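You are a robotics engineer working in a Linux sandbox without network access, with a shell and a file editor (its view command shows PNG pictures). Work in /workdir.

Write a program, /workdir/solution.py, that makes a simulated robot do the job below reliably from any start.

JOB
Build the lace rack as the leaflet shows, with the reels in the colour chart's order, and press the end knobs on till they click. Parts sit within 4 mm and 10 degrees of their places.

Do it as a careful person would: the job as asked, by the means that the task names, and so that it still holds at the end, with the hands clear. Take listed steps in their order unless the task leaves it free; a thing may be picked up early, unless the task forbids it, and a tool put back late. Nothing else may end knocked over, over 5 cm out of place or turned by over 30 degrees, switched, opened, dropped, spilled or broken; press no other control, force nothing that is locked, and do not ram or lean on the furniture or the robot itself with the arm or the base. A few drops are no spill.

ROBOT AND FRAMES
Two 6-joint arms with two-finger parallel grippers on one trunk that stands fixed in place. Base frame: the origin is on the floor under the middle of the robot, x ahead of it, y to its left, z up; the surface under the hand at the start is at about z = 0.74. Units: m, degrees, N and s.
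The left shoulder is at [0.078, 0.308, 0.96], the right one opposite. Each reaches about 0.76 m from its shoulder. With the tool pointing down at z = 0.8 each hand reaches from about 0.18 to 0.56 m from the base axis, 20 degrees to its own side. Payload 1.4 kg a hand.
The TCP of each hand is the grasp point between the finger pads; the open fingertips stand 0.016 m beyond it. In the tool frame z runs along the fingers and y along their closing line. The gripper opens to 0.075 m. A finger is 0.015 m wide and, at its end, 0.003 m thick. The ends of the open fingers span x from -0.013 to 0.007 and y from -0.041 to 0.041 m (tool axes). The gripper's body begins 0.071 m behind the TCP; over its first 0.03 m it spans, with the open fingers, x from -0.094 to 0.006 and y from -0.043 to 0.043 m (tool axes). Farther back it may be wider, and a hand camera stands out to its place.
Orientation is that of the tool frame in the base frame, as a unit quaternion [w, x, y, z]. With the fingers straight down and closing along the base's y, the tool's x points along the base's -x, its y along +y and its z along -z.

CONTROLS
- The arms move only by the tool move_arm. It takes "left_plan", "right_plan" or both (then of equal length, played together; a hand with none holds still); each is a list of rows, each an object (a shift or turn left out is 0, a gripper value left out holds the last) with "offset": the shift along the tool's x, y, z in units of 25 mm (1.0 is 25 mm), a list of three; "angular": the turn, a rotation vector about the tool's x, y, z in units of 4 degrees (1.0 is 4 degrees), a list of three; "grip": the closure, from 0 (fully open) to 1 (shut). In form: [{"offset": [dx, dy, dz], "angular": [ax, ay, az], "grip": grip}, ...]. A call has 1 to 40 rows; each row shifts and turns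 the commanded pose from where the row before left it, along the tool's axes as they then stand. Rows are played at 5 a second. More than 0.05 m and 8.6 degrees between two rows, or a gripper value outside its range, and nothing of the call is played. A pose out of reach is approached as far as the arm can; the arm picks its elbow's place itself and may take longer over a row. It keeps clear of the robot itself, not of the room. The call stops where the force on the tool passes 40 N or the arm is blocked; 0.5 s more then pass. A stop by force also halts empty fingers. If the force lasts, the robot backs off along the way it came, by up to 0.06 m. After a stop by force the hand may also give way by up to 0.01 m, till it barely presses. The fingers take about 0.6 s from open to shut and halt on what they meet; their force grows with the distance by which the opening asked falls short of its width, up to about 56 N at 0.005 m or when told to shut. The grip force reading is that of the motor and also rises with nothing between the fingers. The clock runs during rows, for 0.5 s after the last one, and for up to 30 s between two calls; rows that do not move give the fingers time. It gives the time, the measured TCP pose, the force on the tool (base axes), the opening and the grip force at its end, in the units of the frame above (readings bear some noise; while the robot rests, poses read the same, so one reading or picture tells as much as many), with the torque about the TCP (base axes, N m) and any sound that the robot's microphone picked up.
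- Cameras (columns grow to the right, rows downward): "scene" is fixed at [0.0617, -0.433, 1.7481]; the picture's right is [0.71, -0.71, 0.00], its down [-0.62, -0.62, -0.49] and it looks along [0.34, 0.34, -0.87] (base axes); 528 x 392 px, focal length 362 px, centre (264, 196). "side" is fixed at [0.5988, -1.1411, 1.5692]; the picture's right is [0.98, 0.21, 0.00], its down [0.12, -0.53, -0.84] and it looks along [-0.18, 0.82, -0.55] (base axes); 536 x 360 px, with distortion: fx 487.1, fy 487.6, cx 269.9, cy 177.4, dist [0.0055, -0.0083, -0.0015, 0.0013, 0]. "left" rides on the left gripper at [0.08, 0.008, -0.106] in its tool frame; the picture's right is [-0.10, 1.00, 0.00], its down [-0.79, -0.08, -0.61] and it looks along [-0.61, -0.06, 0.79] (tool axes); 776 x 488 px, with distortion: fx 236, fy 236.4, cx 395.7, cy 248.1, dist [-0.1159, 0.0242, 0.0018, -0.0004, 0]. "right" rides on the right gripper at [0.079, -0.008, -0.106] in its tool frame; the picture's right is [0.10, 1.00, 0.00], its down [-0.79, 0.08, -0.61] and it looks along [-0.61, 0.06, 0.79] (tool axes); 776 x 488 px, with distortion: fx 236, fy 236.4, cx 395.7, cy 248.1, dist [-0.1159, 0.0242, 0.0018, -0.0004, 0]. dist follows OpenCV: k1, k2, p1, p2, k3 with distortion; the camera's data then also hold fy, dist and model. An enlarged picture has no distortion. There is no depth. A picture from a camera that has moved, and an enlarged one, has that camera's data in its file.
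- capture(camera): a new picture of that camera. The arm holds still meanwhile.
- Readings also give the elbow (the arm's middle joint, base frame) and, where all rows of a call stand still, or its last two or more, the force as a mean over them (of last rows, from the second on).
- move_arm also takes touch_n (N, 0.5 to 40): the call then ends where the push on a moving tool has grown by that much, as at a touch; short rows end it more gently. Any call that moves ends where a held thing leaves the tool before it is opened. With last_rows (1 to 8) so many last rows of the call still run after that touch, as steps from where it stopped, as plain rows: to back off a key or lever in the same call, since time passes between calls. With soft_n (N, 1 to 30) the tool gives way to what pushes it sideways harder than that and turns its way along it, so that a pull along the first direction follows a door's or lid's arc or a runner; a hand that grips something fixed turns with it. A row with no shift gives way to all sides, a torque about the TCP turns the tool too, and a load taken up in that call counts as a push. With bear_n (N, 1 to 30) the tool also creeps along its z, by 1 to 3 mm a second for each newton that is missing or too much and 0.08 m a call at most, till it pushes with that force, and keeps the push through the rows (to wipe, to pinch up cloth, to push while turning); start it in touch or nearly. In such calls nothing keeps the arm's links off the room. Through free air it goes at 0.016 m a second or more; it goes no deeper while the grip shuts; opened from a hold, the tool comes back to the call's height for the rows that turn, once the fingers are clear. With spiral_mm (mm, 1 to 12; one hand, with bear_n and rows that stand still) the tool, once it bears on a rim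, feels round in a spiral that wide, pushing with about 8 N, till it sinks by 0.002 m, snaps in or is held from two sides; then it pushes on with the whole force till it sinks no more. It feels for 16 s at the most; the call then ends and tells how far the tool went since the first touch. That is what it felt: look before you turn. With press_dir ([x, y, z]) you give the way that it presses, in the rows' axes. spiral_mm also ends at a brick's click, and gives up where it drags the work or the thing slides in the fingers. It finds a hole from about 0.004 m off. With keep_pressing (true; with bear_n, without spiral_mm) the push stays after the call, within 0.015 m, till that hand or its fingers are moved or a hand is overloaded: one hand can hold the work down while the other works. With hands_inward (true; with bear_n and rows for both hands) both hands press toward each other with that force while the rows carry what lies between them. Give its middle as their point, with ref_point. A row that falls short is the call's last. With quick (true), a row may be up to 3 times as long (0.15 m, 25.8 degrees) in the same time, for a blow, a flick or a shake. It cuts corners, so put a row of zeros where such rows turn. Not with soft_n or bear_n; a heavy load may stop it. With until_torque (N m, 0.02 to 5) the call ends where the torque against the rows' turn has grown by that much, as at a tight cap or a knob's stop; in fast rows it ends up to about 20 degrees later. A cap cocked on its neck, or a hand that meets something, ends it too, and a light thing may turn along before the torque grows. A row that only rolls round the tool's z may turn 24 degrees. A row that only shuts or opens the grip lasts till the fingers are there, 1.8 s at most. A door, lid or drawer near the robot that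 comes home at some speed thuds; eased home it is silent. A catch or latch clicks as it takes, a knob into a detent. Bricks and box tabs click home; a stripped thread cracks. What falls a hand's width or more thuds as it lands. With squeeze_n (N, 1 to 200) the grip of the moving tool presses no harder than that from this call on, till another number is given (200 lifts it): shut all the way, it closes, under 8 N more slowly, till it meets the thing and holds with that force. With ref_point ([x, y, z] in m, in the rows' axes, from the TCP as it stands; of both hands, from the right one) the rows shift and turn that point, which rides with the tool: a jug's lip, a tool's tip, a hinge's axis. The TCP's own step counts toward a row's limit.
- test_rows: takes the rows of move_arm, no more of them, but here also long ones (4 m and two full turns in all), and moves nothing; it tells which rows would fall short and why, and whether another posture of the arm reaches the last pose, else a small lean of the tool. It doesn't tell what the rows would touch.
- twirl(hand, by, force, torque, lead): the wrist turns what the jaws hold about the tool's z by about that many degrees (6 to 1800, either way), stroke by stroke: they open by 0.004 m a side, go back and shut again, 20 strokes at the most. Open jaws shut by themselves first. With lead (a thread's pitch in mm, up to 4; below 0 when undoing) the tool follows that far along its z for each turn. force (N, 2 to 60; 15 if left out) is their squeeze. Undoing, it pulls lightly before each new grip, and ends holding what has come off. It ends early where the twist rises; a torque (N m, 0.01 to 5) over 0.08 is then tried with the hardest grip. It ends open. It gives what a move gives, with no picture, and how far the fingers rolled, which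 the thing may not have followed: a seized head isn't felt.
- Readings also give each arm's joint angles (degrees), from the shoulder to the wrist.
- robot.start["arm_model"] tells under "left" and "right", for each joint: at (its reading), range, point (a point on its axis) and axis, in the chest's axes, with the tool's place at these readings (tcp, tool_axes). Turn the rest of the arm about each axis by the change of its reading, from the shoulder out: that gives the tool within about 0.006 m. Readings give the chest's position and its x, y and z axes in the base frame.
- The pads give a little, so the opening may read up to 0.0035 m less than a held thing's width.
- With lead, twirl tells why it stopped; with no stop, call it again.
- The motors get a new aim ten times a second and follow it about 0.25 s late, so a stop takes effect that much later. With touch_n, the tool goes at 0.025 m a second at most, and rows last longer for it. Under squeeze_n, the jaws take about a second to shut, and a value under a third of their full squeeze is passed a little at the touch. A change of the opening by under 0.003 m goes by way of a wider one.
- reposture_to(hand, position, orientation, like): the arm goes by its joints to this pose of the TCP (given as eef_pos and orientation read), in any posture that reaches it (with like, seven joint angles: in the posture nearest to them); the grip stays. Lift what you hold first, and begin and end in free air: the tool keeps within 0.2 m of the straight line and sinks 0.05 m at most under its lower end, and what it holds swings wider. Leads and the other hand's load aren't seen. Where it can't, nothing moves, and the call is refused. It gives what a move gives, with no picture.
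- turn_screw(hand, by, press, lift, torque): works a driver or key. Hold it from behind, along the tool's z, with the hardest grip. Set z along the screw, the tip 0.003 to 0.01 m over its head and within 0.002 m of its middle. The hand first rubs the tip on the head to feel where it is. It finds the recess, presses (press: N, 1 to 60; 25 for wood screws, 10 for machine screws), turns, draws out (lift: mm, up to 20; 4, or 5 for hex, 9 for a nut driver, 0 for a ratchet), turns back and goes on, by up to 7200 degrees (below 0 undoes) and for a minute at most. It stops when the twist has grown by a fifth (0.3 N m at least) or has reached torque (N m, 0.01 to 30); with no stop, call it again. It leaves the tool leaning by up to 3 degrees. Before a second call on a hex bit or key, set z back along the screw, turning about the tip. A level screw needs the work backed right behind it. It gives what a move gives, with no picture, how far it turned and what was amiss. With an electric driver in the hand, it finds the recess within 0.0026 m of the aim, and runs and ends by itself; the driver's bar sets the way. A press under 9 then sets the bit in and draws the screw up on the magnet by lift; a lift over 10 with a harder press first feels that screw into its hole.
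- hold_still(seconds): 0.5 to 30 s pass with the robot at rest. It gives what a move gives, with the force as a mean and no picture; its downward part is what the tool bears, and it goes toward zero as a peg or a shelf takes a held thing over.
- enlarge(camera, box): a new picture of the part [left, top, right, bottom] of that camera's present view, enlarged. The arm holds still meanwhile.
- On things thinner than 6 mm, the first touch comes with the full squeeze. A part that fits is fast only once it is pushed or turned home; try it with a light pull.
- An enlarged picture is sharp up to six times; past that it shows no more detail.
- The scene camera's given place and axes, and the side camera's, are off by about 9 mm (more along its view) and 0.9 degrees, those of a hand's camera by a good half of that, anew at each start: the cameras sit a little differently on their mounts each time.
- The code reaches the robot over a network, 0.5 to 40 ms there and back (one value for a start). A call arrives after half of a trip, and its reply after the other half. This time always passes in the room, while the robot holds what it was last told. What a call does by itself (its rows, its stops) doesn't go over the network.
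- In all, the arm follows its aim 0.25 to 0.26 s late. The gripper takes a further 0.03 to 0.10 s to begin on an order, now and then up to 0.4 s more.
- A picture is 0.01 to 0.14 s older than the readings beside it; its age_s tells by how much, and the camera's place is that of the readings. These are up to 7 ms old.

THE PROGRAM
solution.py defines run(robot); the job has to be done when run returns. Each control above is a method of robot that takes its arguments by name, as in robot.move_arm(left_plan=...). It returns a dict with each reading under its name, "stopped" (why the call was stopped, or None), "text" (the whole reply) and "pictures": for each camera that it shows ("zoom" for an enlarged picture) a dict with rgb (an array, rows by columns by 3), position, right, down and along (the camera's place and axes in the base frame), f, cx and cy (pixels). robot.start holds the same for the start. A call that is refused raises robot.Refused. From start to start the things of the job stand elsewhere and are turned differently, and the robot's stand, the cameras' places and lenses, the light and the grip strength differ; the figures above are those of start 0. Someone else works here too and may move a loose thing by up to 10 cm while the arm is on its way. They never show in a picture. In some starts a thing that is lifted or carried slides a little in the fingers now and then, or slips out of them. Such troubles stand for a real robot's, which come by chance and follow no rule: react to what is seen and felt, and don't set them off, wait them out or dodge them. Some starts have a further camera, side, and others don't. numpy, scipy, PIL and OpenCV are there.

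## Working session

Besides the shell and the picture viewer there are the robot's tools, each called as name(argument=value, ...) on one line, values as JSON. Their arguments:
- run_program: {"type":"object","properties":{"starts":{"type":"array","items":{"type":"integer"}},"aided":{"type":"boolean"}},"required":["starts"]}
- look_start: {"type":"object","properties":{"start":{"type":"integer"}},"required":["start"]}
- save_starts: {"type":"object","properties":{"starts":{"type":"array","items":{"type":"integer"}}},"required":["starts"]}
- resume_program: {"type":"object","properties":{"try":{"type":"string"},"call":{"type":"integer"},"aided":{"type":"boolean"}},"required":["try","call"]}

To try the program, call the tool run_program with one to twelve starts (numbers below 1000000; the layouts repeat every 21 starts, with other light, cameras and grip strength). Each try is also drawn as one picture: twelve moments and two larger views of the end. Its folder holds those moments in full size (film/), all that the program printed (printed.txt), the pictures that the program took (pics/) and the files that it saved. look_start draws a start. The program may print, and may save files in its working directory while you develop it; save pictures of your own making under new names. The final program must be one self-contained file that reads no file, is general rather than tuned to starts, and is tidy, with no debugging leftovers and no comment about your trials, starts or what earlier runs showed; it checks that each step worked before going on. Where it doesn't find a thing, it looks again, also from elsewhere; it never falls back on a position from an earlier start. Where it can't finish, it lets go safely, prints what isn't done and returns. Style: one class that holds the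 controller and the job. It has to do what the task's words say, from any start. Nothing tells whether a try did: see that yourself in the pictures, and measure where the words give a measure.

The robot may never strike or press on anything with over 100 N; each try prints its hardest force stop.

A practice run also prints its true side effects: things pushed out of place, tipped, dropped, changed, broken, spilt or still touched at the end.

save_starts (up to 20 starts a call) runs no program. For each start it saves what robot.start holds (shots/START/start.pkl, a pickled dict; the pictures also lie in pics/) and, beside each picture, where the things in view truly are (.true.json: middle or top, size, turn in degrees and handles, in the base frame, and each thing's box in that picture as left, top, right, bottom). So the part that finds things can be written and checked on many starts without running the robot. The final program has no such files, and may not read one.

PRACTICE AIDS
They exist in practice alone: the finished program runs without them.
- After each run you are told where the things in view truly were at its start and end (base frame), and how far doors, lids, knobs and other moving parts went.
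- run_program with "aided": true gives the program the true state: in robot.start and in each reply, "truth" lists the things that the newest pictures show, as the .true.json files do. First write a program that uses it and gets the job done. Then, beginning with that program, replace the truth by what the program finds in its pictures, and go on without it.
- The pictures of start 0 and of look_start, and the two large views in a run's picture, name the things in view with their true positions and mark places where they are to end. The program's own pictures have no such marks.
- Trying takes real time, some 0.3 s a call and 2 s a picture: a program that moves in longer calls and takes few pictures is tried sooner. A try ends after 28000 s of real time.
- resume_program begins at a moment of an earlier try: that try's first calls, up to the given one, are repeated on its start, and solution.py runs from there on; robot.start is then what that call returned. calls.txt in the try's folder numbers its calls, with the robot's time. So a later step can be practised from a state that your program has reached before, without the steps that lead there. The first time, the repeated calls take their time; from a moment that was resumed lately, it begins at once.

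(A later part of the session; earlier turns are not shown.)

```bash
cd /workdir; cat runs/*_start3/printed.txt; ls runs/*_start3/pics | wc -l
```

```text
/workdir/runs/004_start3 ['.link', 'solution.py', 'printed.txt', 'pics']
start 0.0 [0.3083, 0.1309, 0.9608] [0.004, 0.003, 1.0, 0.001] [0.5, 0.4, -0.1] [30.3, 14.2, 0.0, 92.9, 72.6, 90.4, 30.0] None ['scene', 'right', 'left', 'side'] 0.0
zero 0.8 [0.3084, 0.1311, 0.9608] [0.004, 0.002, 1.0, 0.002] [0.0, -0.1, -0.1] [30.3, 14.2, 0.0, 92.9, 72.6, 90.4, 30.0] None [] 0.51
t: 0.8
left_eef_pos: [0.3084, 0.1311, 0.9608]
left_orientation: [0.004, 0.002, 1.0, 0.002]
left_force: [0.0, -0.1, -0.1]
left_mean force: [0.07, 0.04, -0.47]
left_wrist_torque: [0.02, 0.0, 0.01]
left_grip_width: 0.0751
left_grip_force: 0.2
left_joint angles: [30.3, 14.2, 0.0, 92.9, 72.6, 90.4, 30.0]
left_elbow: [0.133, 0.2585, 1.2151]
right_eef_pos: [0.294, -0.1563, 1.0159]
right_orientation: [0.001, -0.001, 1.0, 0.005]
right_force: [0.7, 0.7, -0.5]
right_mean force: [0.0, 0.02, 0.13]
right_wrist_torque: [-0.03, 0.02, 0.0]
right_grip_width: 0.0749
right_grip_force: 0.0
right_joint angles: [27.1, 9.1, 0.0, 86.5, 84.0, 89.5, 27.0]
right_elbow: [0.1139, -0.2721, 1.2203]
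left joints allow a turn about the tool's z of: [160.0, -90.0]
chest position: [-0.0001, 0.0, 0.9602]
chest axes: [[1.0, 0.0, 0.0], [0.0, 1.0, 0.0], [0.0, 0.0, 1.0]]
zero 1.6 [0.3084, 0.1311, 0.9608] [0.004, 0.002, 1.0, 0.002] [-0.3, 1.3, -0.3] [30.3, 14.2, 0.0, 92.9, 72.6, 90.4, 30.0] None [] 0.96
x+50 3.1 [0.3566, 0.1297, 0.9617] [0.007, 0.002, 1.0, 0.001] [-4.9, 3.1, -1.0] [26.8, 23.6, 0.0, 80.1, 75.6, 90.4, 26.6] None [] 1.77
zero 3.8 [0.3572, 0.1295, 0.9627] [0.008, 0.002, 1.0, 0.0] [-5.1, 2.3, -1.9] [26.8, 23.6, 0.0, 79.8, 75.8, 90.4, 26.6] None [] 2.22
zero 4.5 [0.3572, 0.1295, 0.9628] [0.008, 0.002, 1.0, 0.0] [-5.2, 2.2, -2.1] [26.8, 23.6, 0.0, 79.8, 75.8, 90.4, 26.6] None [] 2.66
hold 8.1 [0.3574, 0.1295, 0.9628] [0.009, 0.001, 1.0, 0.0] [-4.8, 2.1, -1.3] [26.7, 23.6, 0.0, 79.7, 75.8, 90.4, 26.6] None [] 4.0
x-1 8.8 [0.3574, 0.1296, 0.9629] [0.009, 0.001, 1.0, 0.0] [-3.0, 0.2, -1.7] [26.7, 23.6, 0.0, 79.7, 75.8, 90.4, 26.6] None [] 5.04
x-1 9.5 [0.3576, 0.1294, 0.9629] [0.009, 0.001, 1.0, 0.0] [2.3, -1.3, 1.4] [26.7, 23.5, 0.0, 79.8, 75.7, 90.4, 26.6] None [] 5.6
x-1 10.3 [0.3573, 0.1293, 0.9629] [0.009, 0.002, 1.0, 0.0] [1.0, -0.2, 0.2] [26.8, 23.6, 0.0, 79.8, 75.8, 90.4, 26.6] None [] 6.03
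x-1 11.0 [0.3571, 0.129, 0.9629] [0.009, 0.002, 1.0, 0.0] [2.2, -1.2, 2.1] [26.8, 23.5, 0.0, 79.8, 75.8, 90.4, 26.6] None [] 6.47
x-1 11.7 [0.3552, 0.1298, 0.9613] [0.005, 0.002, 1.0, 0.002] [3.7, -1.9, 1.9] [26.9, 23.5, 0.0, 80.3, 75.7, 90.4, 26.6] None [] 6.92
x-1 12.4 [0.3539, 0.1302, 0.9599] [0.002, 0.002, 1.0, 0.003] [3.8, -1.7, 0.7] [26.9, 23.5, 0.0, 80.6, 75.7, 90.4, 26.6] None [] 7.38
x-1 13.2 [0.3528, 0.1307, 0.9593] [0.001, 0.003, 1.0, 0.004] [7.5, -3.0, 2.2] [26.9, 23.5, 0.0, 80.9, 75.7, 90.4, 26.6] None [] 7.84
x-1 13.9 [0.3513, 0.1309, 0.9591] [0.0, 0.003, 1.0, 0.004] [3.8, -2.3, 1.5] [27.0, 23.2, 0.0, 81.3, 75.7, 90.4, 26.6] None [] 8.73
x-1 14.6 [0.3513, 0.1309, 0.959] [0.0, 0.003, 1.0, 0.004] [4.7, -1.6, 1.8] [27.0, 23.2, 0.0, 81.3, 75.7, 90.4, 26.6] None [] 9.18
x-1 15.4 [0.3496, 0.1318, 0.9591] [-0.001, 0.003, 1.0, 0.004] [4.7, -1.3, 1.8] [27.0, 22.9, 0.0, 81.8, 75.6, 90.4, 26.6] None [] 9.67
y+1 16.1 [0.3492, 0.1325, 0.9588] [-0.001, 0.003, 1.0, 0.004] [6.2, -3.2, 2.2] [26.9, 22.8, 0.0, 81.9, 75.6, 90.4, 26.6] None [] 10.13
y+1 16.8 [0.3487, 0.1332, 0.9586] [-0.001, 0.002, 1.0, 0.004] [4.6, -2.9, 1.4] [26.8, 22.6, 0.0, 82.2, 75.5, 90.4, 26.6] None [] 10.6
y+1 17.6 [0.3487, 0.1332, 0.9586] [-0.001, 0.002, 1.0, 0.004] [3.8, -2.4, 1.5] [26.8, 22.6, 0.0, 82.2, 75.5, 90.4, 26.6] None [] 11.08
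y+1 18.3 [0.3483, 0.1339, 0.9586] [-0.001, 0.002, 1.0, 0.004] [4.1, -3.2, 1.5] [26.7, 22.4, 0.0, 82.5, 75.4, 90.4, 26.6] None [] 11.57
y+1 19.0 [0.3483, 0.1341, 0.9586] [-0.001, 0.002, 1.0, 0.004] [2.8, -2.2, 0.8] [26.7, 22.4, 0.0, 82.5, 75.4, 90.4, 26.6] None [] 12.49
y+1 19.7 [0.3479, 0.135, 0.9587] [-0.001, 0.002, 1.0, 0.004] [3.8, -3.8, 1.1] [26.7, 22.2, 0.0, 82.8, 75.3, 90.4, 26.5] None [] 12.96
y+1 20.5 [0.3483, 0.1358, 0.9587] [-0.001, 0.002, 1.0, 0.004] [4.4, -3.3, 0.9] [26.5, 22.2, 0.0, 82.8, 75.3, 90.4, 26.3] None [] 13.44
y+1 21.2 [0.3479, 0.1365, 0.9586] [0.0, 0.002, 1.0, 0.004] [3.4, -2.6, 2.1] [26.4, 22.0, 0.0, 83.1, 75.2, 90.4, 26.2] None [] 13.89
y+1 21.9 [0.3482, 0.1378, 0.9587] [0.0, 0.002, 1.0, 0.004] [3.5, -2.6, 2.0] [26.3, 22.0, 0.0, 83.1, 75.2, 90.4, 26.1] None [] 14.35
y+1 22.7 [0.3489, 0.1387, 0.9587] [-0.001, 0.002, 1.0, 0.004] [3.9, -1.6, 1.7] [26.1, 22.0, 0.0, 83.1, 75.2, 90.4, 25.9] None [] 14.81
y-1 23.4 [0.3485, 0.1387, 0.9587] [0.0, 0.002, 1.0, 0.004] [4.5, -3.0, 1.6] [26.1, 21.8, 0.0, 83.3, 75.1, 90.4, 25.9] None [] 15.27
y-1 24.1 [0.348, 0.1386, 0.9588] [-0.001, 0.003, 1.0, 0.004] [0.2, -0.3, -0.2] [26.1, 21.9, 0.0, 83.3, 75.2, 90.4, 25.9] None [] 16.24
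y-1 24.9 [0.3479, 0.1381, 0.9588] [0.0, 0.003, 1.0, 0.004] [2.2, -0.7, 0.2] [26.2, 21.9, 0.0, 83.3, 75.1, 90.4, 25.9] None [] 16.67
y-1 25.6 [0.3475, 0.1378, 0.9587] [-0.001, 0.004, 1.0, 0.004] [1.8, -0.3, -1.0] [26.3, 21.9, 0.0, 83.3, 75.1, 90.4, 25.9] None [] 17.06
y-1 26.3 [0.3474, 0.1375, 0.9587] [-0.001, 0.004, 1.0, 0.004] [-0.1, 1.2, -0.9] [26.4, 21.9, 0.0, 83.2, 75.2, 90.4, 25.9] None [] 17.44
y-1 27.1 [0.3474, 0.1368, 0.9587] [-0.001, 0.004, 1.0, 0.004] [-0.6, 1.3, -0.8] [26.5, 21.9, 0.0, 83.2, 75.2, 90.4, 26.1] None [] 17.83
y-1 27.8 [0.3473, 0.1363, 0.9587] [0.0, 0.004, 1.0, 0.004] [1.5, 0.9, -0.5] [26.5, 21.9, 0.0, 83.2, 75.1, 90.4, 26.1] None [] 18.22
y-1 28.5 [0.347, 0.1355, 0.959] [0.0, 0.004, 1.0, 0.004] [-2.4, 1.7, -1.8] [26.7, 21.9, 0.0, 83.1, 75.2, 90.4, 26.3] None [] 18.59
y-1 29.2 [0.3466, 0.1345, 0.959] [0.0, 0.004, 1.0, 0.004] [-2.0, 2.1, -2.4] [26.8, 21.9, 0.0, 83.1, 75.1, 90.4, 26.5] None [] 19.37
y-1 30.0 [0.3466, 0.1333, 0.9596] [0.001, 0.003, 1.0, 0.004] [-2.6, 3.5, -3.1] [27.0, 21.9, 0.0, 82.9, 75.2, 90.4, 26.6] None [] 19.77
z+1 30.7 [0.3467, 0.1332, 0.9595] [0.002, 0.003, 1.0, 0.004] [-2.9, 1.9, -2.3] [27.0, 21.9, 0.0, 82.9, 75.2, 90.4, 26.6] None [] 20.16
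z+1 31.4 [0.348, 0.1328, 0.9609] [0.003, 0.004, 1.0, 0.003] [-3.1, 2.0, -2.1] [27.0, 21.9, 0.0, 82.6, 75.3, 90.4, 26.6] None [] 20.57
z+1 32.2 [0.348, 0.1327, 0.9619] [0.003, 0.004, 1.0, 0.002] [-2.9, 2.7, -2.2] [27.0, 21.9, 0.0, 82.4, 75.4, 90.4, 26.6] None [] 21.0
z+1 32.9 [0.3482, 0.1324, 0.9637] [0.004, 0.004, 1.0, 0.002] [-4.5, 2.6, -3.2] [27.0, 21.9, 0.0, 82.0, 75.8, 90.4, 26.6] None [] 21.5
z+1 33.6 [0.3484, 0.1322, 0.9654] [0.004, 0.004, 1.0, 0.002] [-3.4, 2.9, -3.1] [27.0, 21.9, 0.0, 81.6, 76.1, 90.4, 26.6] None [] 22.07
z+1 34.3 [0.3484, 0.1321, 0.9655] [0.005, 0.004, 1.0, 0.002] [-3.2, 2.6, -1.4] [27.0, 21.9, 0.0, 81.6, 76.1, 90.4, 26.6] None [] 22.87
z+1 35.1 [0.3483, 0.1323, 0.9665] [0.004, 0.004, 1.0, 0.002] [-3.6, 3.4, -2.3] [27.0, 21.9, 0.0, 81.3, 76.4, 90.4, 26.6] None [] 23.25
z+1 35.8 [0.3485, 0.1324, 0.9677] [0.005, 0.004, 1.0, 0.002] [-1.5, 0.9, -1.1] [27.0, 21.9, 0.0, 81.1, 76.5, 90.4, 26.6] None [] 23.63
z+1 36.5 [0.3481, 0.1325, 0.9678] [0.004, 0.004, 1.0, 0.002] [-2.7, 1.9, -1.9] [27.0, 21.9, 0.0, 81.1, 76.7, 90.4, 26.6] None [] 24.0
z+1 37.3 [0.3483, 0.1321, 0.9691] [0.004, 0.004, 1.0, 0.002] [-3.0, 1.7, -2.7] [27.0, 21.9, 0.0, 80.7, 76.9, 90.4, 26.6] None [] 24.4
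z-1 38.0 [0.3484, 0.1321, 0.9691] [0.005, 0.004, 1.0, 0.002] [-3.3, 3.1, -2.0] [27.0, 21.9, 0.0, 80.7, 76.9, 90.4, 26.6] None [] 24.81
z-1 38.7 [0.3486, 0.132, 0.9691] [0.005, 0.004, 1.0, 0.002] [-1.3, 0.9, -0.5] [27.0, 21.9, 0.0, 80.7, 76.9, 90.4, 26.6] None [] 25.19
z-1 39.5 [0.3486, 0.132, 0.969] [0.005, 0.004, 1.0, 0.002] [-0.4, 1.0, 0.4] [27.0, 21.9, 0.0, 80.7, 76.9, 90.4, 26.6] None [] 25.97
z-1 40.2 [0.3487, 0.1319, 0.9689] [0.005, 0.004, 1.0, 0.001] [0.6, 0.2, 0.7] [27.0, 21.9, 0.0, 80.7, 76.8, 90.4, 26.6] None [] 26.37
z-1 40.9 [0.3491, 0.1318, 0.9688] [0.006, 0.004, 1.0, 0.001] [1.5, -0.8, 2.1] [27.0, 21.9, 0.0, 80.8, 76.7, 90.4, 26.6] None [] 26.78
z-1 41.6 [0.3491, 0.1318, 0.9688] [0.006, 0.004, 1.0, 0.001] [1.0, 1.2, 1.2] [27.0, 21.9, 0.0, 80.8, 76.7, 90.4, 26.6] None [] 27.16
z-1 42.4 [0.3494, 0.1316, 0.9681] [0.007, 0.003, 1.0, 0.001] [1.9, 0.3, 2.0] [27.0, 21.9, 0.0, 80.9, 76.5, 90.4, 26.6] None [] 27.56
z-1 43.1 [0.3488, 0.1318, 0.9662] [0.005, 0.003, 1.0, 0.001] [-1.0, 1.3, 1.0] [27.0, 21.9, 0.0, 81.3, 76.2, 90.4, 26.7] None [] 27.96
z-1 43.8 [0.3491, 0.1318, 0.9654] [0.006, 0.003, 1.0, 0.001] [0.8, -0.3, 1.9] [27.0, 21.9, 0.0, 81.5, 75.9, 90.4, 26.7] None [] 28.36
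z-1 44.7 [0.349, 0.1317, 0.9644] [0.006, 0.003, 1.0, 0.001] [5.1, -1.5, 3.0] [27.1, 21.9, 0.0, 81.8, 75.7, 90.4, 26.7] None [] 29.21
{'stopped': None, 'text': 'left hand would fall short: row 1 (row 1: joint 4 at its end (1 is at the shoulder); short by 0.311 m and 0.0 degrees; no clear posture reaches the last pose from here)', 'left hand would fall short': 'row 1 (row 1: joint 4 at its end (1 is at the shoulder); short by 0.311 m and 0.0 degrees; no clear posture reaches the last pose from here)', 'pictures': {}}
Traceback (most recent call last):
  File "solution.py", line 29, in run
    r=robot.capture(camera='left'); show('cap',r); print(r['text']); print({k:v for k,v in r['pictures']['left'].items() if k!='rgb'})
                                    ~~~~^^^^^^^^^
  File "solution.py", line 9, in show
    print(tag, r['t'], r['left_eef_pos'], r['left_orientation'], r['left_force'], r['left_joint angles'], r['stopped'], list(r.get('pictures',{})), round(time.time()-t0,2))
               ~^^^^^
KeyError: 't'
10
```

```bash
cd /workdir; mkdir -p dev; cat > dev/lib0.py <<'E'
import numpy as np, pickle, time
from scipy.spatial.transform import Rotation as Rot
def pose(R,p):
    T=np.eye(4); T[:3,:3]=R; T[:3,3]=p; return T
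def rot(v): return Rot.from_rotvec(v).as_matrix()
def logr(R): return Rot.from_matrix(R).as_rotvec()
def Rz(d): return rot([0,0,np.radians(d)])
def Ry(d): return rot([0,np.radians(d),0])
def Rx(d): return rot([np.radians(d),0,0])
DOWN=np.diag([-1.,1,-1])
def tool(p,yaw=0,tilt=0,side=0,roll=0):
    return pose(Rz(yaw)@Ry(-tilt)@Rx(side)@DOWN@Rz(roll),p)
class B:
    def __init__(s,robot):
        s.r=robot; s.last=robot.start; s.cmd={h:s.meas(h) for h in('left','right')}; s.log=[]; s.n=0
    def meas(s,h):
        w,x,y,z=s.last[h+'_orientation']
        return pose(Rot.from_quat([x,y,z,w]).as_matrix(),s.last[h+'_eef_pos'])
    def rows(s,h,T,step=0.03,astep=7,grip=None):
        A=s.cmd[h]; d=T[:3,3]-A[:3,3]; w=logr(A[:3,:3].T@T[:3,:3])
        n=int(max(1,np.ceil(np.linalg.norm(d)/step),np.ceil(np.degrees(np.linalg.norm(w))/astep)))
        out=[]
        for i in range(n):
            R=A[:3,:3]@rot(w*i/n)
            out.append({'offset':list(R.T@d/n/0.025),'angular':list(np.degrees(w)/n/4)})
        if grip is not None: out[0]['grip']=grip
        return out
    def go(s,h,T,step=0.03,astep=7,grip=None,**k):
        rows=s.rows(h,T,step,astep,grip)
        for i in range(0,len(rows),40):
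            s.last=s.r.move_arm(**{h+'_plan':rows[i:i+40]},**k)
            if s.last['stopped']: break
        s.cmd[h]=T.copy()
        if s.last['stopped']:
            print('STOP',s.last['stopped']); s.cmd[h]=s.meas(h)
        M=s.meas(h)
        print(h,'at',np.round(M[:3,3],4),'err mm',np.round((M[:3,3]-T[:3,3])*1e3,1),'deg',np.round(np.degrees(logr(M[:3,:3]@T[:3,:3].T)),1),'q',s.last[h+'_joint angles'],'F',s.last[h+'_force'],'w',s.last[h+'_grip_width'])
        return s.last
    def grip(s,h,g,**k):
        s.last=s.r.move_arm(**{h+'_plan':[{'grip':g}]},**k); print('grip',s.last[h+'_grip_width'],s.last[h+'_grip_force'])
    def pic(s,cam,box=None,tag=''):
        r=s.r.capture(camera=cam) if box is None else s.r.enlarge(camera=cam,box=[int(v) for v in box])
        p=list(r['pictures'].values())[0]; s.n+=1
        s.log.append(dict(cam=cam,box=box,tag=tag,pic=p,read={k:v for k,v in s.last.items() if k!='pictures'},truth=r.get('truth')))
        return p
    def save(s): pickle.dump(s.log,open('log.pkl','wb'))
E
cat > solution.py <<'E'
import sys; sys.path.insert(0,'/workdir/dev')
from lib0 import *
def run(robot):
    b=B(robot)
    b.pic('left'); b.pic('left',[300,180,500,306])
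    b.pic('side',[150,0,350,134])
    for T,tag in [(tool([0.40,0.10,0.95],0,15),'base'),(tool([0.47,0.10,0.86],0,10),'base'),(tool([0.45,0.30,0.90],0,10),'rods'),(tool([0.45,0.29,0.83],0,10),'rods'),
              (tool([0.40,0.33,0.95],0,10),''),(tool([0.42,0.42,0.95],60,35),'up'),(tool([0.42,0.42,0.87],80,35),'up')]:
        b.go('left',T)
        if tag:
            b.pic('left',None,tag); b.pic('left',[200,30,590,275],tag)
    for T,tag in [(tool([0.40,-0.22,0.95],0,15),'reels'),(tool([0.42,-0.22,0.87],10,10),'reels'),(tool([0.42,-0.30,0.87],60,30),'reels')]:
        b.go('right',T)
        b.pic('right',None,tag); b.pic('right',[200,30,590,275],tag)
    b.save()
E
```

```text
(no output)
```

run_program(starts=[3])

```text
start 3: the program ran to its end; ended at 17 s after 31 calls; force stops 0; side effects: none; picture: runs/005_start3/film.png
truly, at the start (base frame, m): rack base middle [0.43, 0.093, 0.757], turned -91.0 degrees; stepped upright middle [0.413, 0.52, 0.824], turned -96.0 degrees; brass rod middle [0.372, 0.302, 0.764], turned -15.0 degrees; lace reel middle [0.502, -0.168, 0.776], turned 0.0 degrees; lace reel middle [0.523, -0.276, 0.776], turned 0.0 degrees; lace reel middle [0.325, -0.201, 0.776], turned 0.0 degrees; lace reel middle [0.346, -0.309, 0.776], turned 0.0 degrees; brass rod middle [0.427, 0.288, 0.764], turned 166.0 degrees; lace reel middle [0.336, -0.255, 0.776], turned 0.0 degrees; lace reel middle [0.404, -0.131, 0.776], turned 0.0 degrees; lace reel middle [0.424, -0.239, 0.776], turned 0.0 degrees; lace reel middle [0.434, -0.293, 0.776], turned 0.0 degrees; brass rod middle [0.479, 0.274, 0.764], turned -15.0 degrees; lace reel middle [0.315, -0.147, 0.776], turned 0.0 degrees; lace reel middle [0.513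, -0.222, 0.776], turned 0.0 degrees; lace reel middle [0.414, -0.185, 0.776], turned 0.0 degrees
truly, at the end (base frame, m): rack base middle [0.43, 0.093, 0.757], turned -91.0 degrees; stepped upright middle [0.413, 0.52, 0.824], turned -96.0 degrees; brass rod middle [0.372, 0.302, 0.764], turned -15.0 degrees; lace reel middle [0.502, -0.168, 0.776], turned 0.0 degrees; lace reel middle [0.523, -0.276, 0.776], turned 0.0 degrees; lace reel middle [0.325, -0.201, 0.776], turned 0.0 degrees; lace reel middle [0.346, -0.309, 0.776], turned 0.0 degrees; brass rod middle [0.427, 0.288, 0.764], turned 166.0 degrees; lace reel middle [0.336, -0.255, 0.776], turned 0.0 degrees; lace reel middle [0.404, -0.131, 0.776], turned 0.0 degrees; lace reel middle [0.424, -0.239, 0.776], turned 0.0 degrees; lace reel middle [0.434, -0.293, 0.776], turned 0.0 degrees; brass rod middle [0.479, 0.274, 0.764], turned -15.0 degrees; lace reel middle [0.315, -0.147, 0.776], turned 0.0 degrees; lace reel middle [0.513, -0.222, 0.776], turned 0.0 degrees; lace reel middle [0.414, -0.185, 0.776], turned 0.0 degrees
left at [0.3953 0.1013 0.9506] err mm [-4.7  1.3  0.6] deg [-0.3  0.9  0.2] q [30.4, 23.0, 0.0, 82.6, 62.0, 96.9, 29.9] F [-7.1, 5.1, -3.3] w 0.0751
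left at [0.4659 0.1008 0.8626] err mm [-4.1  0.8  2.6] deg [0.4 0.  0.2] q [25.5, 44.6, 0.0, 68.5, 58.1, 94.8, 25.3] F [-8.5, 3.5, -0.8] w 0.0751
left at [0.4543 0.2994 0.8956] err mm [ 4.3 -0.6 -4.4] deg [ 0.4 -0.2  0.3] q [0.3, 29.0, 0.0, 86.5, 54.3, 90.5, 0.4] F [0.3, -0.8, -0.7] w 0.0751
left at [0.4521 0.2943 0.8361] err mm [2.1 4.3 6.1] deg [ 0.3 -0.7  0. ] q [1.0, 32.2, 0.0, 95.8, 41.4, 90.6, 0.9] F [1.2, 0.4, 1.0] w 0.0751
left at [0.399  0.3291 0.9431] err mm [-1.  -0.9 -6.9] deg [0.3 0.6 0.1] q [-4.5, 16.1, 0.0, 93.6, 60.8, 89.6, -4.4] F [0.1, -1.0, -2.8] w 0.0751
left at [0.421  0.4176 0.9503] err mm [ 1.  -2.4  0.3] deg [-0.3  0.3 -0.7] q [-11.5, 8.4, 0.0, 104.8, 42.0, 115.0, 42.2] F [5.5, 0.4, 2.6] w 0.0751
left at [0.4209 0.421  0.8754] err mm [0.9 1.  5.4] deg [-0.1 -0.7 -0.4] q [-10.3, 18.7, 0.0, 108.8, 38.1, 122.2, 65.4] F [1.3, 0.4, 2.3] w 0.0751
right at [ 0.4001 -0.2172  0.9557] err mm [0.1 2.8 5.7] deg [ 0.6 -0.7  0.2] q [13.5, 12.3, 0.0, 95.8, 56.5, 93.1, 13.0] F [-0.7, 0.1, 3.2] w 0.0749
right at [ 0.4204 -0.2192  0.8753] err mm [0.4 0.8 5.3] deg [-0.3 -0.6 -0.1] q [12.8, 24.5, 0.0, 97.8, 47.1, 91.1, 2.8] F [0.3, 1.0, 2.0] w 0.0749
right at [ 0.4237 -0.2998  0.8684] err mm [ 3.7  0.2 -1.6] deg [-0.3 -0.2 -0.1] q [-6.4, 16.9, 0.0, 111.7, 38.1, 63.0, -63.1] F [1.6, 0.8, -0.5] w 0.0749
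```

```bash
cd /workdir; cat > dev/mont.py <<'E'
import sys,glob
from PIL import Image
def mont(files,out,cols=2,scale=1.0,rot=0):
    ims=[(Image.open(f) if isinstance(f,str) else Image.fromarray(f)).convert('RGB') for f in files]
    if rot: ims=[i.rotate(rot) for i in ims]
    w=max(i.size[0] for i in ims); h=max(i.size[1] for i in ims)
    rows=(len(ims)+cols-1)//cols
    W=Image.new('RGB',(w*cols,h*rows))
    for i,im in enumerate(ims): W.paste(im,((i%cols)*w,(i//cols)*h))
    if scale!=1: W=W.resize((int(W.size[0]*scale),int(W.size[1]*scale)),Image.LANCZOS)
    W.save(out)
if __name__=='__main__':
    d=glob.glob(f'/workdir/runs/{int(sys.argv[1]):03d}_*')[0]
    fs=[glob.glob(f'{d}/pics/{int(n):03d}_*.png')[0] for n in sys.argv[2].split(',')]
    mont(fs,'/workdir/pics/'+(sys.argv[5] if len(sys.argv)>5 else 'm')+'.png',int(sys.argv[3]) if len(sys.argv)>3 else 2,float(sys.argv[4]) if len(sys.argv)>4 else 1)
E
ls runs/005_start3/pics/*.png | xargs -n1 basename | tr '\n' ' '; python3 dev/mont.py 5 2,3,4,6,7,10 2 1 m; python3 dev/mont.py 5 11,14,15,18,19,21 2 1 m2
```

```text
000_left.png 000_right.png 000_scene.png 000_side.png 001_left.png 002_zoom.png 003_zoom.png 005_left.png 006_zoom.png 008_left.png 009_zoom.png 011_left.png 013_zoom.png 015_left.png 016_zoom.png 020_left.png 021_zoom.png 023_left.png 024_zoom.png 026_right.png 027_zoom.png 029_right.png 030_zoom.png 033_right.png 034_zoom.png Traceback (most recent call last):
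  File "/workdir/dev/mont.py", line 14, in <module>
    fs=[glob.glob(f'{d}/pics/{int(n):03d}_*.png')[0] for n in sys.argv[2].split(',')]
        ~~~~~~~~~~~~~~~~~~~~~~~~~~~~~~~~~~~~~~~~~^^^
IndexError: list index out of range
Traceback (most recent call last):
  File "/workdir/dev/mont.py", line 14, in <module>
    fs=[glob.glob(f'{d}/pics/{int(n):03d}_*.png')[0] for n in sys.argv[2].split(',')]
        ~~~~~~~~~~~~~~~~~~~~~~~~~~~~~~~~~~~~~~~~~^^^
IndexError: list index out of range
```

View /workdir/pics/m.png

```text
The path /workdir/pics/m.png does not exist. Please provide a valid path.
```

View /workdir/pics/m2.png

```text
The path /workdir/pics/m2.png does not exist. Please provide a valid path.
```

```bash
cd /workdir; sed -i 's|^    fs=.*|    al=[f for f in sorted(glob.glob(d+"/pics/*.png")) if "/000_" not in f]; fs=[al[int(n)] for n in sys.argv[2].split(",")]|' dev/mont.py;  python3 dev/mont.py 5 1,2,3,5,6,10 2 1 m; python3 dev/mont.py 5 9,11,13,15,18,20 2 1 m2; cat runs/005_start3/calls.txt | head -12
```

```text
1 0.1 s capture
2 0.2 s enlarge
3 0.2 s enlarge
4 1.5 s move_arm
5 1.6 s capture
6 1.6 s enlarge
7 3.0 s move_arm
8 3.0 s capture
9 3.0 s enlarge
10 5.0 s move_arm
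11 5.0 s capture
12 5.1 s enlarge
```

View /workdir/pics/m.png

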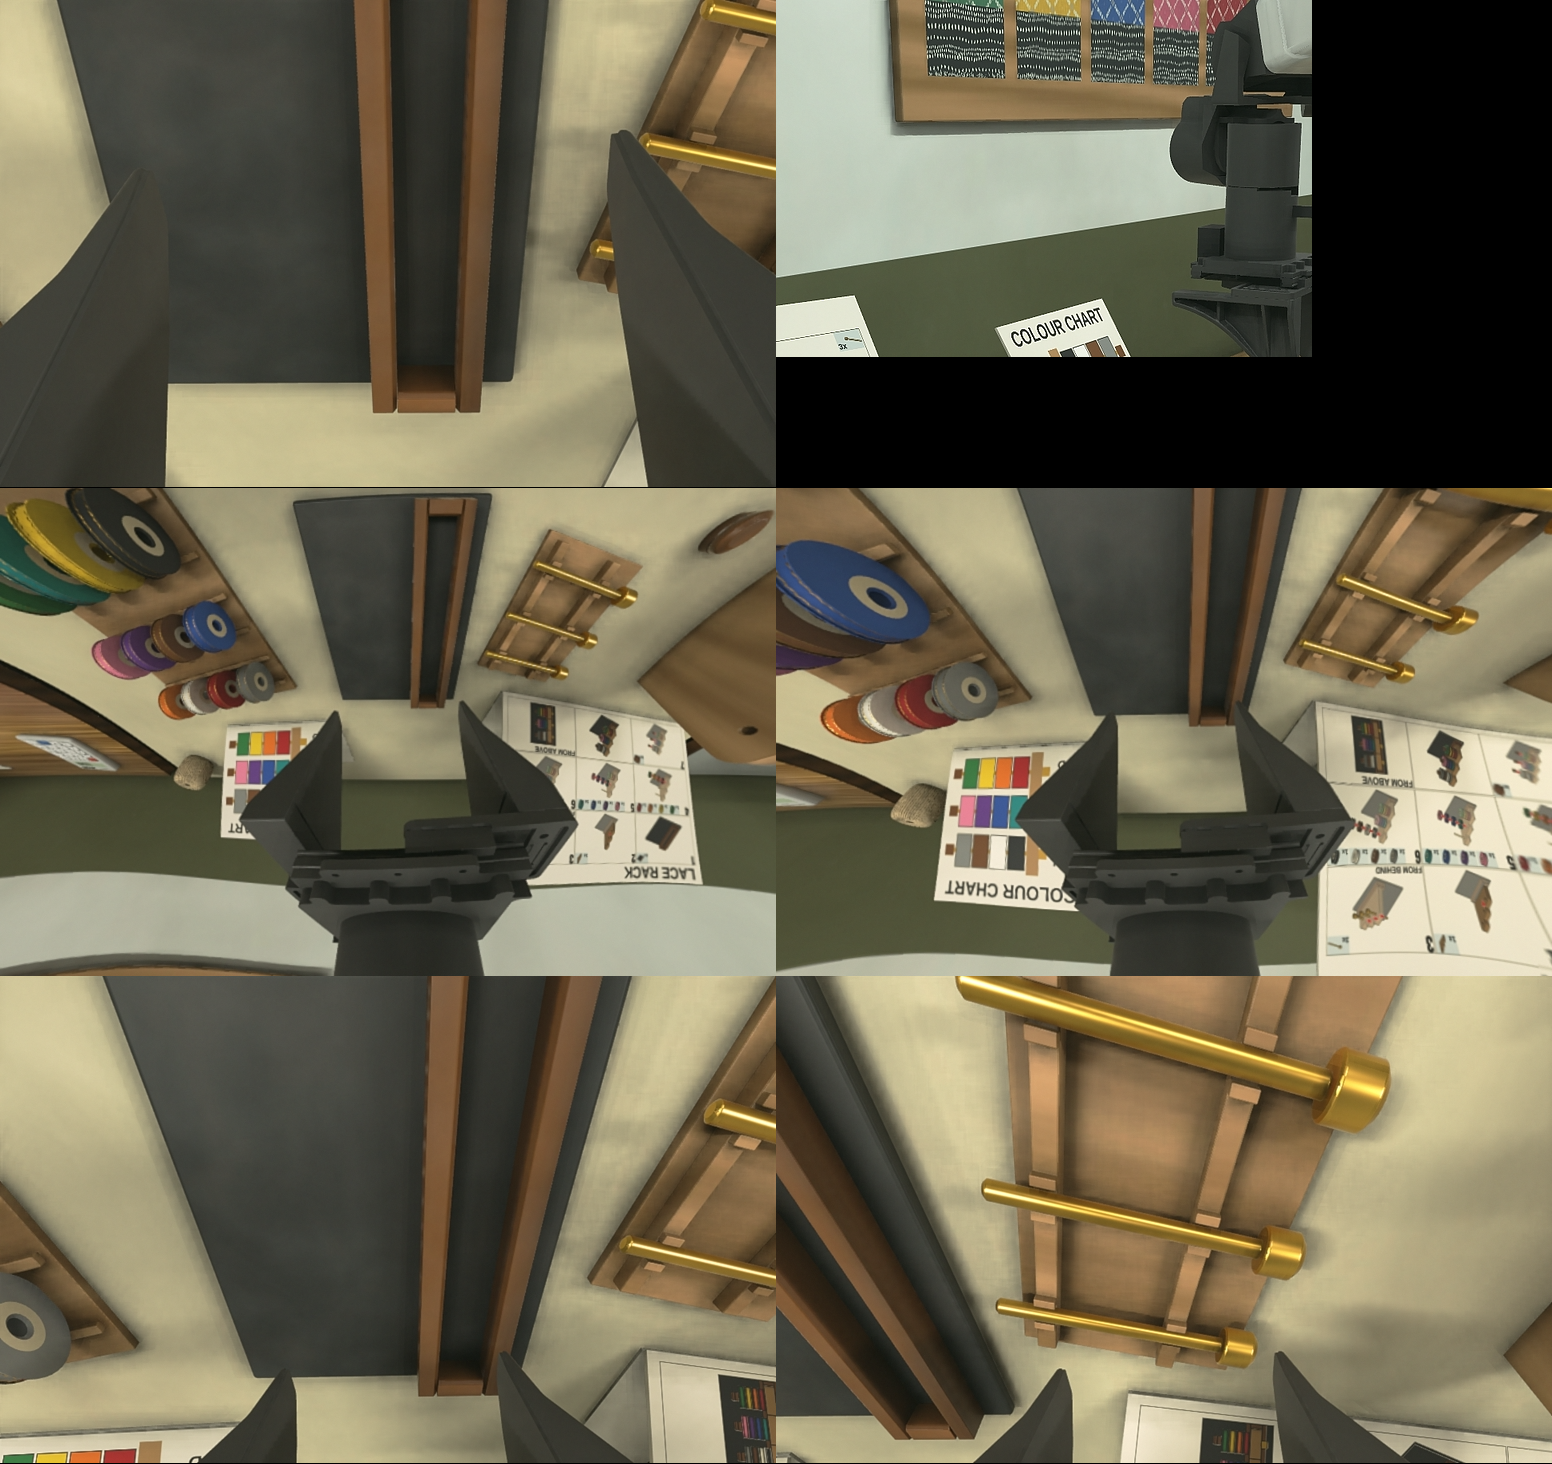

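View /workdir/pics/m2.png

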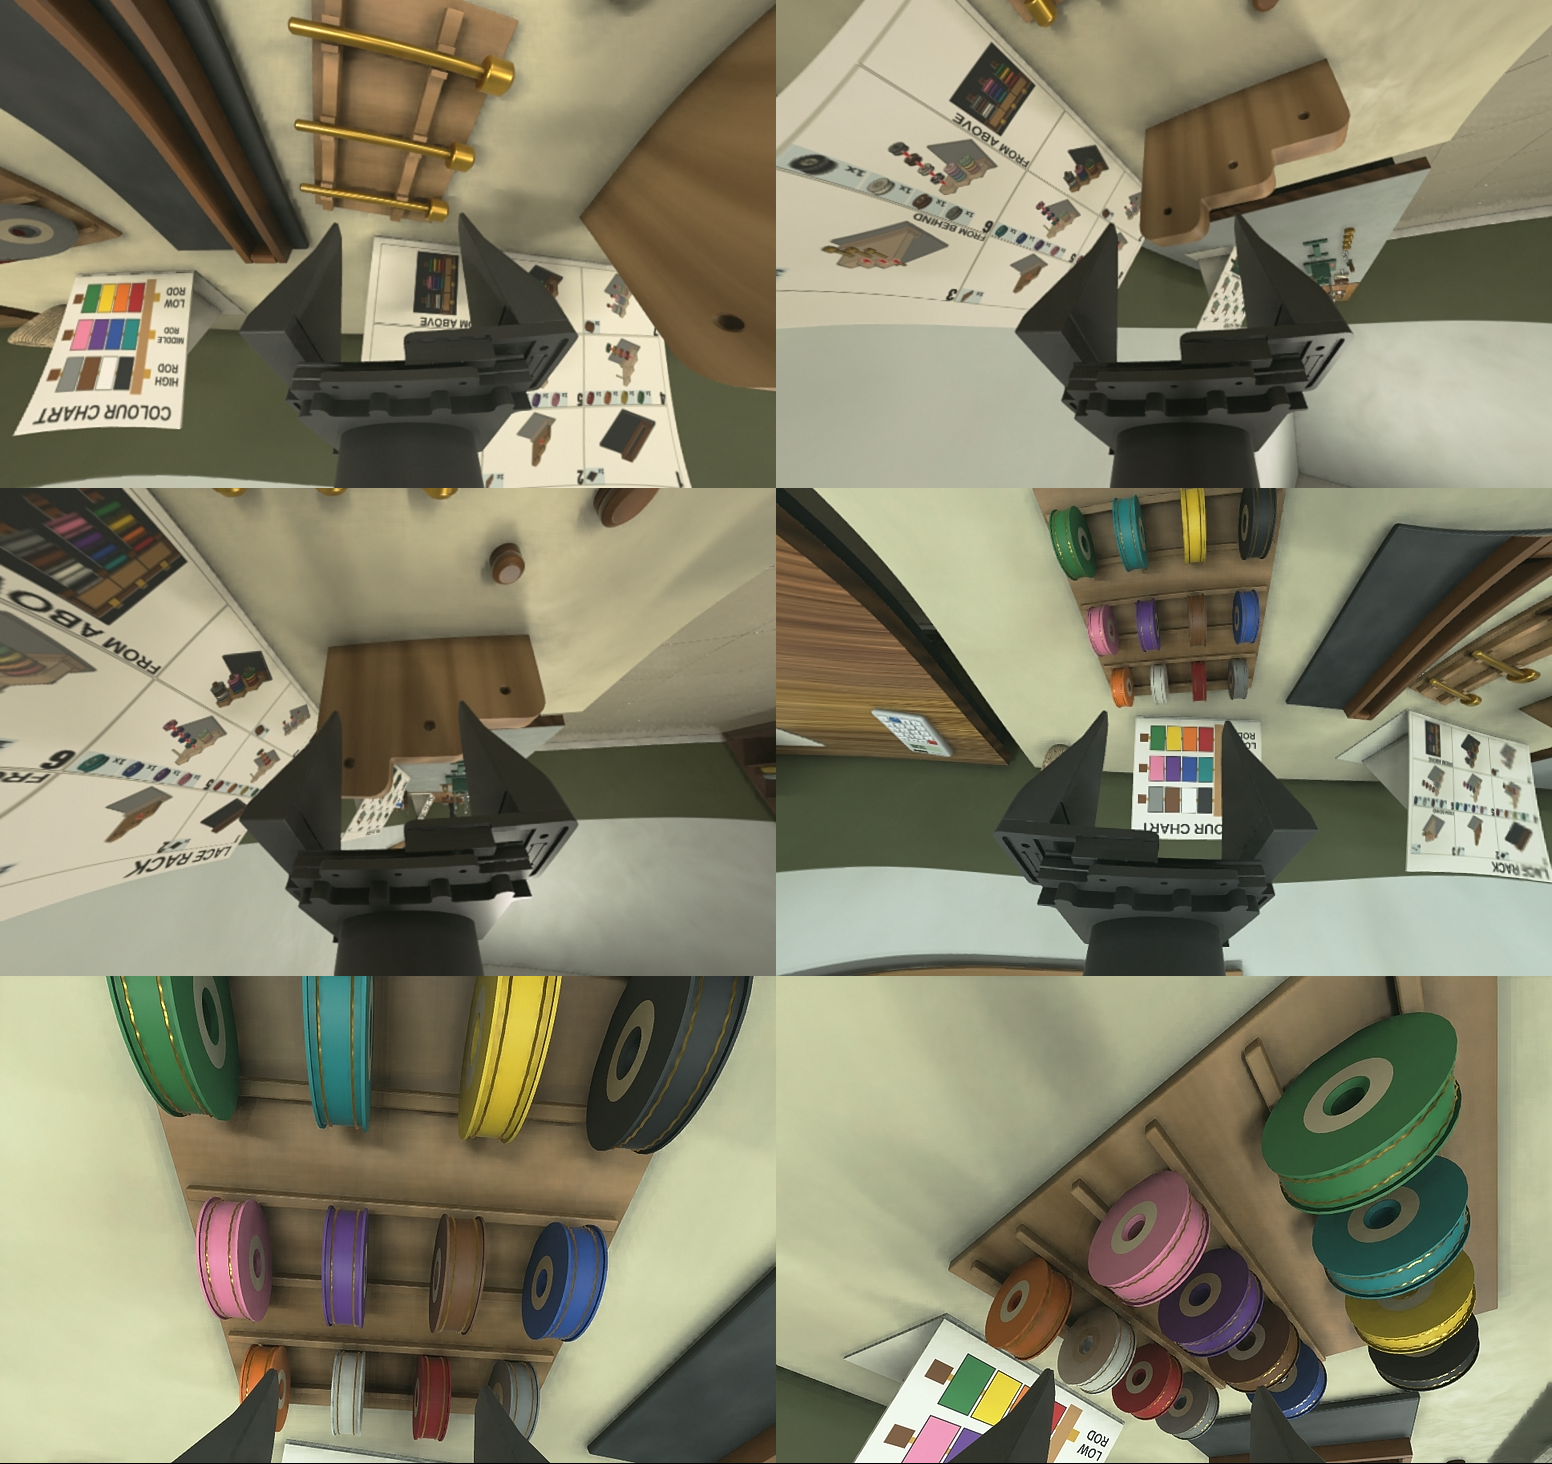

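```bash
cd /workdir
python3 - <<'E'
import re
s=open('/workdir/dev/lib0.py').read()
s=s.replace("        print(h,'at',","        s.say(h,'at',").replace("    def save(s)","    def say(s,*a): print(*a,file=open('moves.txt','a'))\n    def save(s)")
open('/workdir/dev/lib0.py','w').write(s)
E
cat > solution.py <<'E'
import sys; sys.path.insert(0,'/workdir/dev')
from lib0 import *
def run(robot):
    b=B(robot)
    tr={t['name']:t for t in robot.start['truth']}
    c=np.array(tr['rack base']['centre']); c[2]=0.75
    pickle.dump({k:v for k,v in robot.start.items()},open('start.pkl','wb'))
    rng=np.random.default_rng(1)
    for h,sg in(('left',1),('right',-1)):
        o='right' if h=='left' else 'left'
        b.go(o,tool([0.25,-0.42*sg,1.0],0,15))
        for g in (0.5,1.0,0.0):
            b.grip(h,g); b.pic(h,[280,160,510,305],'fingers')
        n=0
        for yaw,tilt,dx,dy,z in [(0,15,-0.03,0,0.97),(0,30,-0.08,0,1.0),(0,0,0.0,0.03,0.93),(-40,20,0,0.02,0.93),(-80,10,0,0.0,0.95),(-90,35,0,0.05,0.95),(-90,35,-0.08,0.05,0.90),(-45,45,-0.06,0.06,0.96),
                                 (-20,35,-0.05,0.0,0.88),(10,10,0.02,0.0,0.88),(45,10,0.0,0.0,0.95),(70,0,0,0.04,0.93),(0,20,-0.1,0.1,1.0),(0,15,-0.03,0,0.97),(-20,15,-0.1,-0.05,0.95),(0,15,-0.03,0,0.97)]:
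            T=tool([c[0]+dx,c[1]+sg*dy,z],sg*yaw,tilt)
            if 'short' in robot.test_rows(**{h+'_plan':b.rows(h,T)})['text'].replace('no row',''): 
                b.say('skip',h,yaw,tilt,robot.test_rows(**{h+'_plan':b.rows(h,T)})['text']); continue
            b.go(h,T); b.pic(h,None,'base')
    b.save()
E
```

```text
(no output)
```

run_program(starts=[3,2,19], aided=true)

```text
start 3: the program ran to its end; ended at 54 s after 101 calls; force stops 0; side effects: none; picture: runs/006_start3/film.png
truly, at the start (base frame, m): rack base middle [0.43, 0.093, 0.757], turned -91.0 degrees; stepped upright middle [0.413, 0.52, 0.824], turned -96.0 degrees; brass rod middle [0.372, 0.302, 0.764], turned -15.0 degrees; lace reel middle [0.502, -0.168, 0.776], turned 0.0 degrees; lace reel middle [0.523, -0.276, 0.776], turned 0.0 degrees; lace reel middle [0.325, -0.201, 0.776], turned 0.0 degrees; lace reel middle [0.346, -0.309, 0.776], turned 0.0 degrees; brass rod middle [0.427, 0.288, 0.764], turned 166.0 degrees; lace reel middle [0.336, -0.255, 0.776], turned 0.0 degrees; lace reel middle [0.404, -0.131, 0.776], turned 0.0 degrees; lace reel middle [0.424, -0.239, 0.776], turned 0.0 degrees; lace reel middle [0.434, -0.293, 0.776], turned 0.0 degrees; brass rod middle [0.479, 0.274, 0.764], turned -15.0 degrees; lace reel middle [0.315, -0.147, 0.776], turned 0.0 degrees; lace reel middle [0.513, -0.222, 0.776], turned 0.0 degrees; lace reel middle [0.414, -0.185, 0.776], turned 0.0 degrees
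truly, at the end (base frame, m): rack base middle [0.43, 0.093, 0.757], turned -91.0 degrees; stepped upright middle [0.413, 0.52, 0.824], turned -96.0 degrees; brass rod middle [0.372, 0.302, 0.764], turned -15.0 degrees; lace reel middle [0.502, -0.168, 0.776], turned 0.0 degrees; lace reel middle [0.523, -0.276, 0.776], turned 0.0 degrees; lace reel middle [0.325, -0.201, 0.776], turned 0.0 degrees; lace reel middle [0.346, -0.309, 0.776], turned 0.0 degrees; brass rod middle [0.427, 0.288, 0.764], turned 166.0 degrees; lace reel middle [0.336, -0.255, 0.776], turned 0.0 degrees; lace reel middle [0.404, -0.131, 0.776], turned 0.0 degrees; lace reel middle [0.424, -0.239, 0.776], turned 0.0 degrees; lace reel middle [0.434, -0.293, 0.776], turned 0.0 degrees; brass rod middle [0.479, 0.274, 0.764], turned -15.0 degrees; lace reel middle [0.315, -0.147, 0.776], turned 0.0 degrees; lace reel middle [0.513, -0.222, 0.776], turned 0.0 degrees; lace reel middle [0.414, -0.185, 0.776], turned 0.0 degrees
grip 0.0379 0.0
grip 0.0 42.4
grip 0.0751 0.1
grip 0.0379 0.1
grip 0.0001 42.3
grip 0.075 0.0

start 2: the program ran to its end; ended at 58 s after 102 calls; force stops 0; side effects: none; picture: runs/006_start2/film.png
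truly, at the start (base frame, m): rack base middle [0.442, -0.061, 0.757], turned 1.0 degrees; stepped upright middle [0.424, 0.374, 0.824], turned -91.0 degrees; brass rod middle [0.404, 0.247, 0.764], turned 0.0 degrees; lace reel middle [0.433, -0.322, 0.776], turned 90.0 degrees; lace reel middle [0.422, -0.431, 0.776], turned 90.0 degrees; lace reel middle [0.254, -0.304, 0.776], turned 90.0 degrees; lace reel middle [0.243, -0.414, 0.776], turned 90.0 degrees; brass rod middle [0.46, 0.247, 0.764], turned -179.0 degrees; lace reel middle [0.248, -0.359, 0.776], turned 90.0 degrees; lace reel middle [0.349, -0.258, 0.776], turned 90.0 degrees; lace reel middle [0.338, -0.368, 0.776], turned 90.0 degrees; lace reel middle [0.333, -0.423, 0.776], turned 90.0 degrees; brass rod middle [0.514, 0.247, 0.764], turned 0.0 degrees; lace reel middle [0.259, -0.249, 0.776], turned 90.0 degrees; lace reel middle [0.428, -0.377, 0.776], turned 90.0 degrees; lace reel middle [0.343, -0.313, 0.776], turned 90.0 degrees
truly, at the end (base frame, m): rack base middle [0.442, -0.061, 0.757], turned 1.0 degrees; stepped upright middle [0.424, 0.374, 0.824], turned -91.0 degrees; brass rod middle [0.404, 0.247, 0.764], turned 0.0 degrees; lace reel middle [0.433, -0.322, 0.776], turned 90.0 degrees; lace reel middle [0.422, -0.431, 0.776], turned 90.0 degrees; lace reel middle [0.254, -0.304, 0.776], turned 90.0 degrees; lace reel middle [0.243, -0.414, 0.776], turned 90.0 degrees; brass rod middle [0.46, 0.247, 0.764], turned -179.0 degrees; lace reel middle [0.248, -0.359, 0.776], turned 90.0 degrees; lace reel middle [0.349, -0.258, 0.776], turned 90.0 degrees; lace reel middle [0.338, -0.368, 0.776], turned 90.0 degrees; lace reel middle [0.333, -0.423, 0.776], turned 90.0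 degrees; brass rod middle [0.514, 0.247, 0.764], turned 0.0 degrees; lace reel middle [0.259, -0.249, 0.776], turned 90.0 degrees; lace reel middle [0.428, -0.377, 0.776], turned 90.0 degrees; lace reel middle [0.343, -0.313, 0.776], turned 90.0 degrees
grip 0.0381 0.0
grip 0.0 43.4
grip 0.0745 0.1
grip 0.0379 0.0
grip 0.0001 43.7
grip 0.0746 0.1

start 19: the program ran to its end; ended at 43 s after 93 calls; force stops 0; side effects: none; picture: runs/006_start19/film.png
truly, at the start (base frame, m): rack base middle [0.515, -0.101, 0.757], turned 71.0 degrees; stepped upright middle [0.385, 0.319, 0.824], turned -94.0 degrees; brass rod middle [0.458, 0.197, 0.764], turned 4.0 degrees; lace reel middle [0.517, -0.369, 0.776], turned 0.0 degrees; lace reel middle [0.503, -0.478, 0.776], turned 0.0 degrees; lace reel middle [0.338, -0.346, 0.776], turned 0.0 degrees; lace reel middle [0.325, -0.456, 0.776], turned 0.0 degrees; brass rod middle [0.514, 0.2, 0.764], turned -176.0 degrees; lace reel middle [0.332, -0.401, 0.776], turned 0.0 degrees; lace reel middle [0.435, -0.303, 0.776], turned 0.0 degrees; lace reel middle [0.421, -0.412, 0.776], turned 0.0 degrees; lace reel middle [0.414, -0.467, 0.776], turned 0.0 degrees; brass rod middle [0.568, 0.204, 0.764], turned 4.0 degrees; lace reel middle [0.345, -0.292, 0.776], turned 0.0 degrees; lace reel middle [0.51, -0.423, 0.776], turned 0.0 degrees; lace reel middle [0.428, -0.358, 0.776], turned 0.0 degrees
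truly, at the end (base frame, m): rack base middle [0.515, -0.101, 0.757], turned 71.0 degrees; stepped upright middle [0.385, 0.319, 0.824], turned -94.0 degrees; brass rod middle [0.458, 0.197, 0.764], turned 4.0 degrees; lace reel middle [0.517, -0.369, 0.776], turned 0.0 degrees; lace reel middle [0.503, -0.478, 0.776], turned 0.0 degrees; lace reel middle [0.338, -0.346, 0.776], turned 0.0 degrees; lace reel middle [0.325, -0.456, 0.776], turned 0.0 degrees; brass rod middle [0.514, 0.2, 0.764], turned -176.0 degrees; lace reel middle [0.332, -0.401, 0.776], turned 0.0 degrees; lace reel middle [0.435, -0.303, 0.776], turned 0.0 degrees; lace reel middle [0.421, -0.412, 0.776], turned 0.0 degrees; lace reel middle [0.414, -0.467, 0.776], turned 0.0 degrees; brass rod middle [0.568, 0.204, 0.764], turned 4.0 degrees; lace reel middle [0.345, -0.292, 0.776], turned 0.0 degrees; lace reel middle [0.51, -0.423, 0.776], turned 0.0 degrees; lace reel middle [0.428, -0.358, 0.776], turned 0.0 degrees
grip 0.0377 0.0
grip 0.0 39.7
grip 0.0749 0.0
grip 0.038 0.1
grip 0.0 39.0
grip 0.0752 0.1
```

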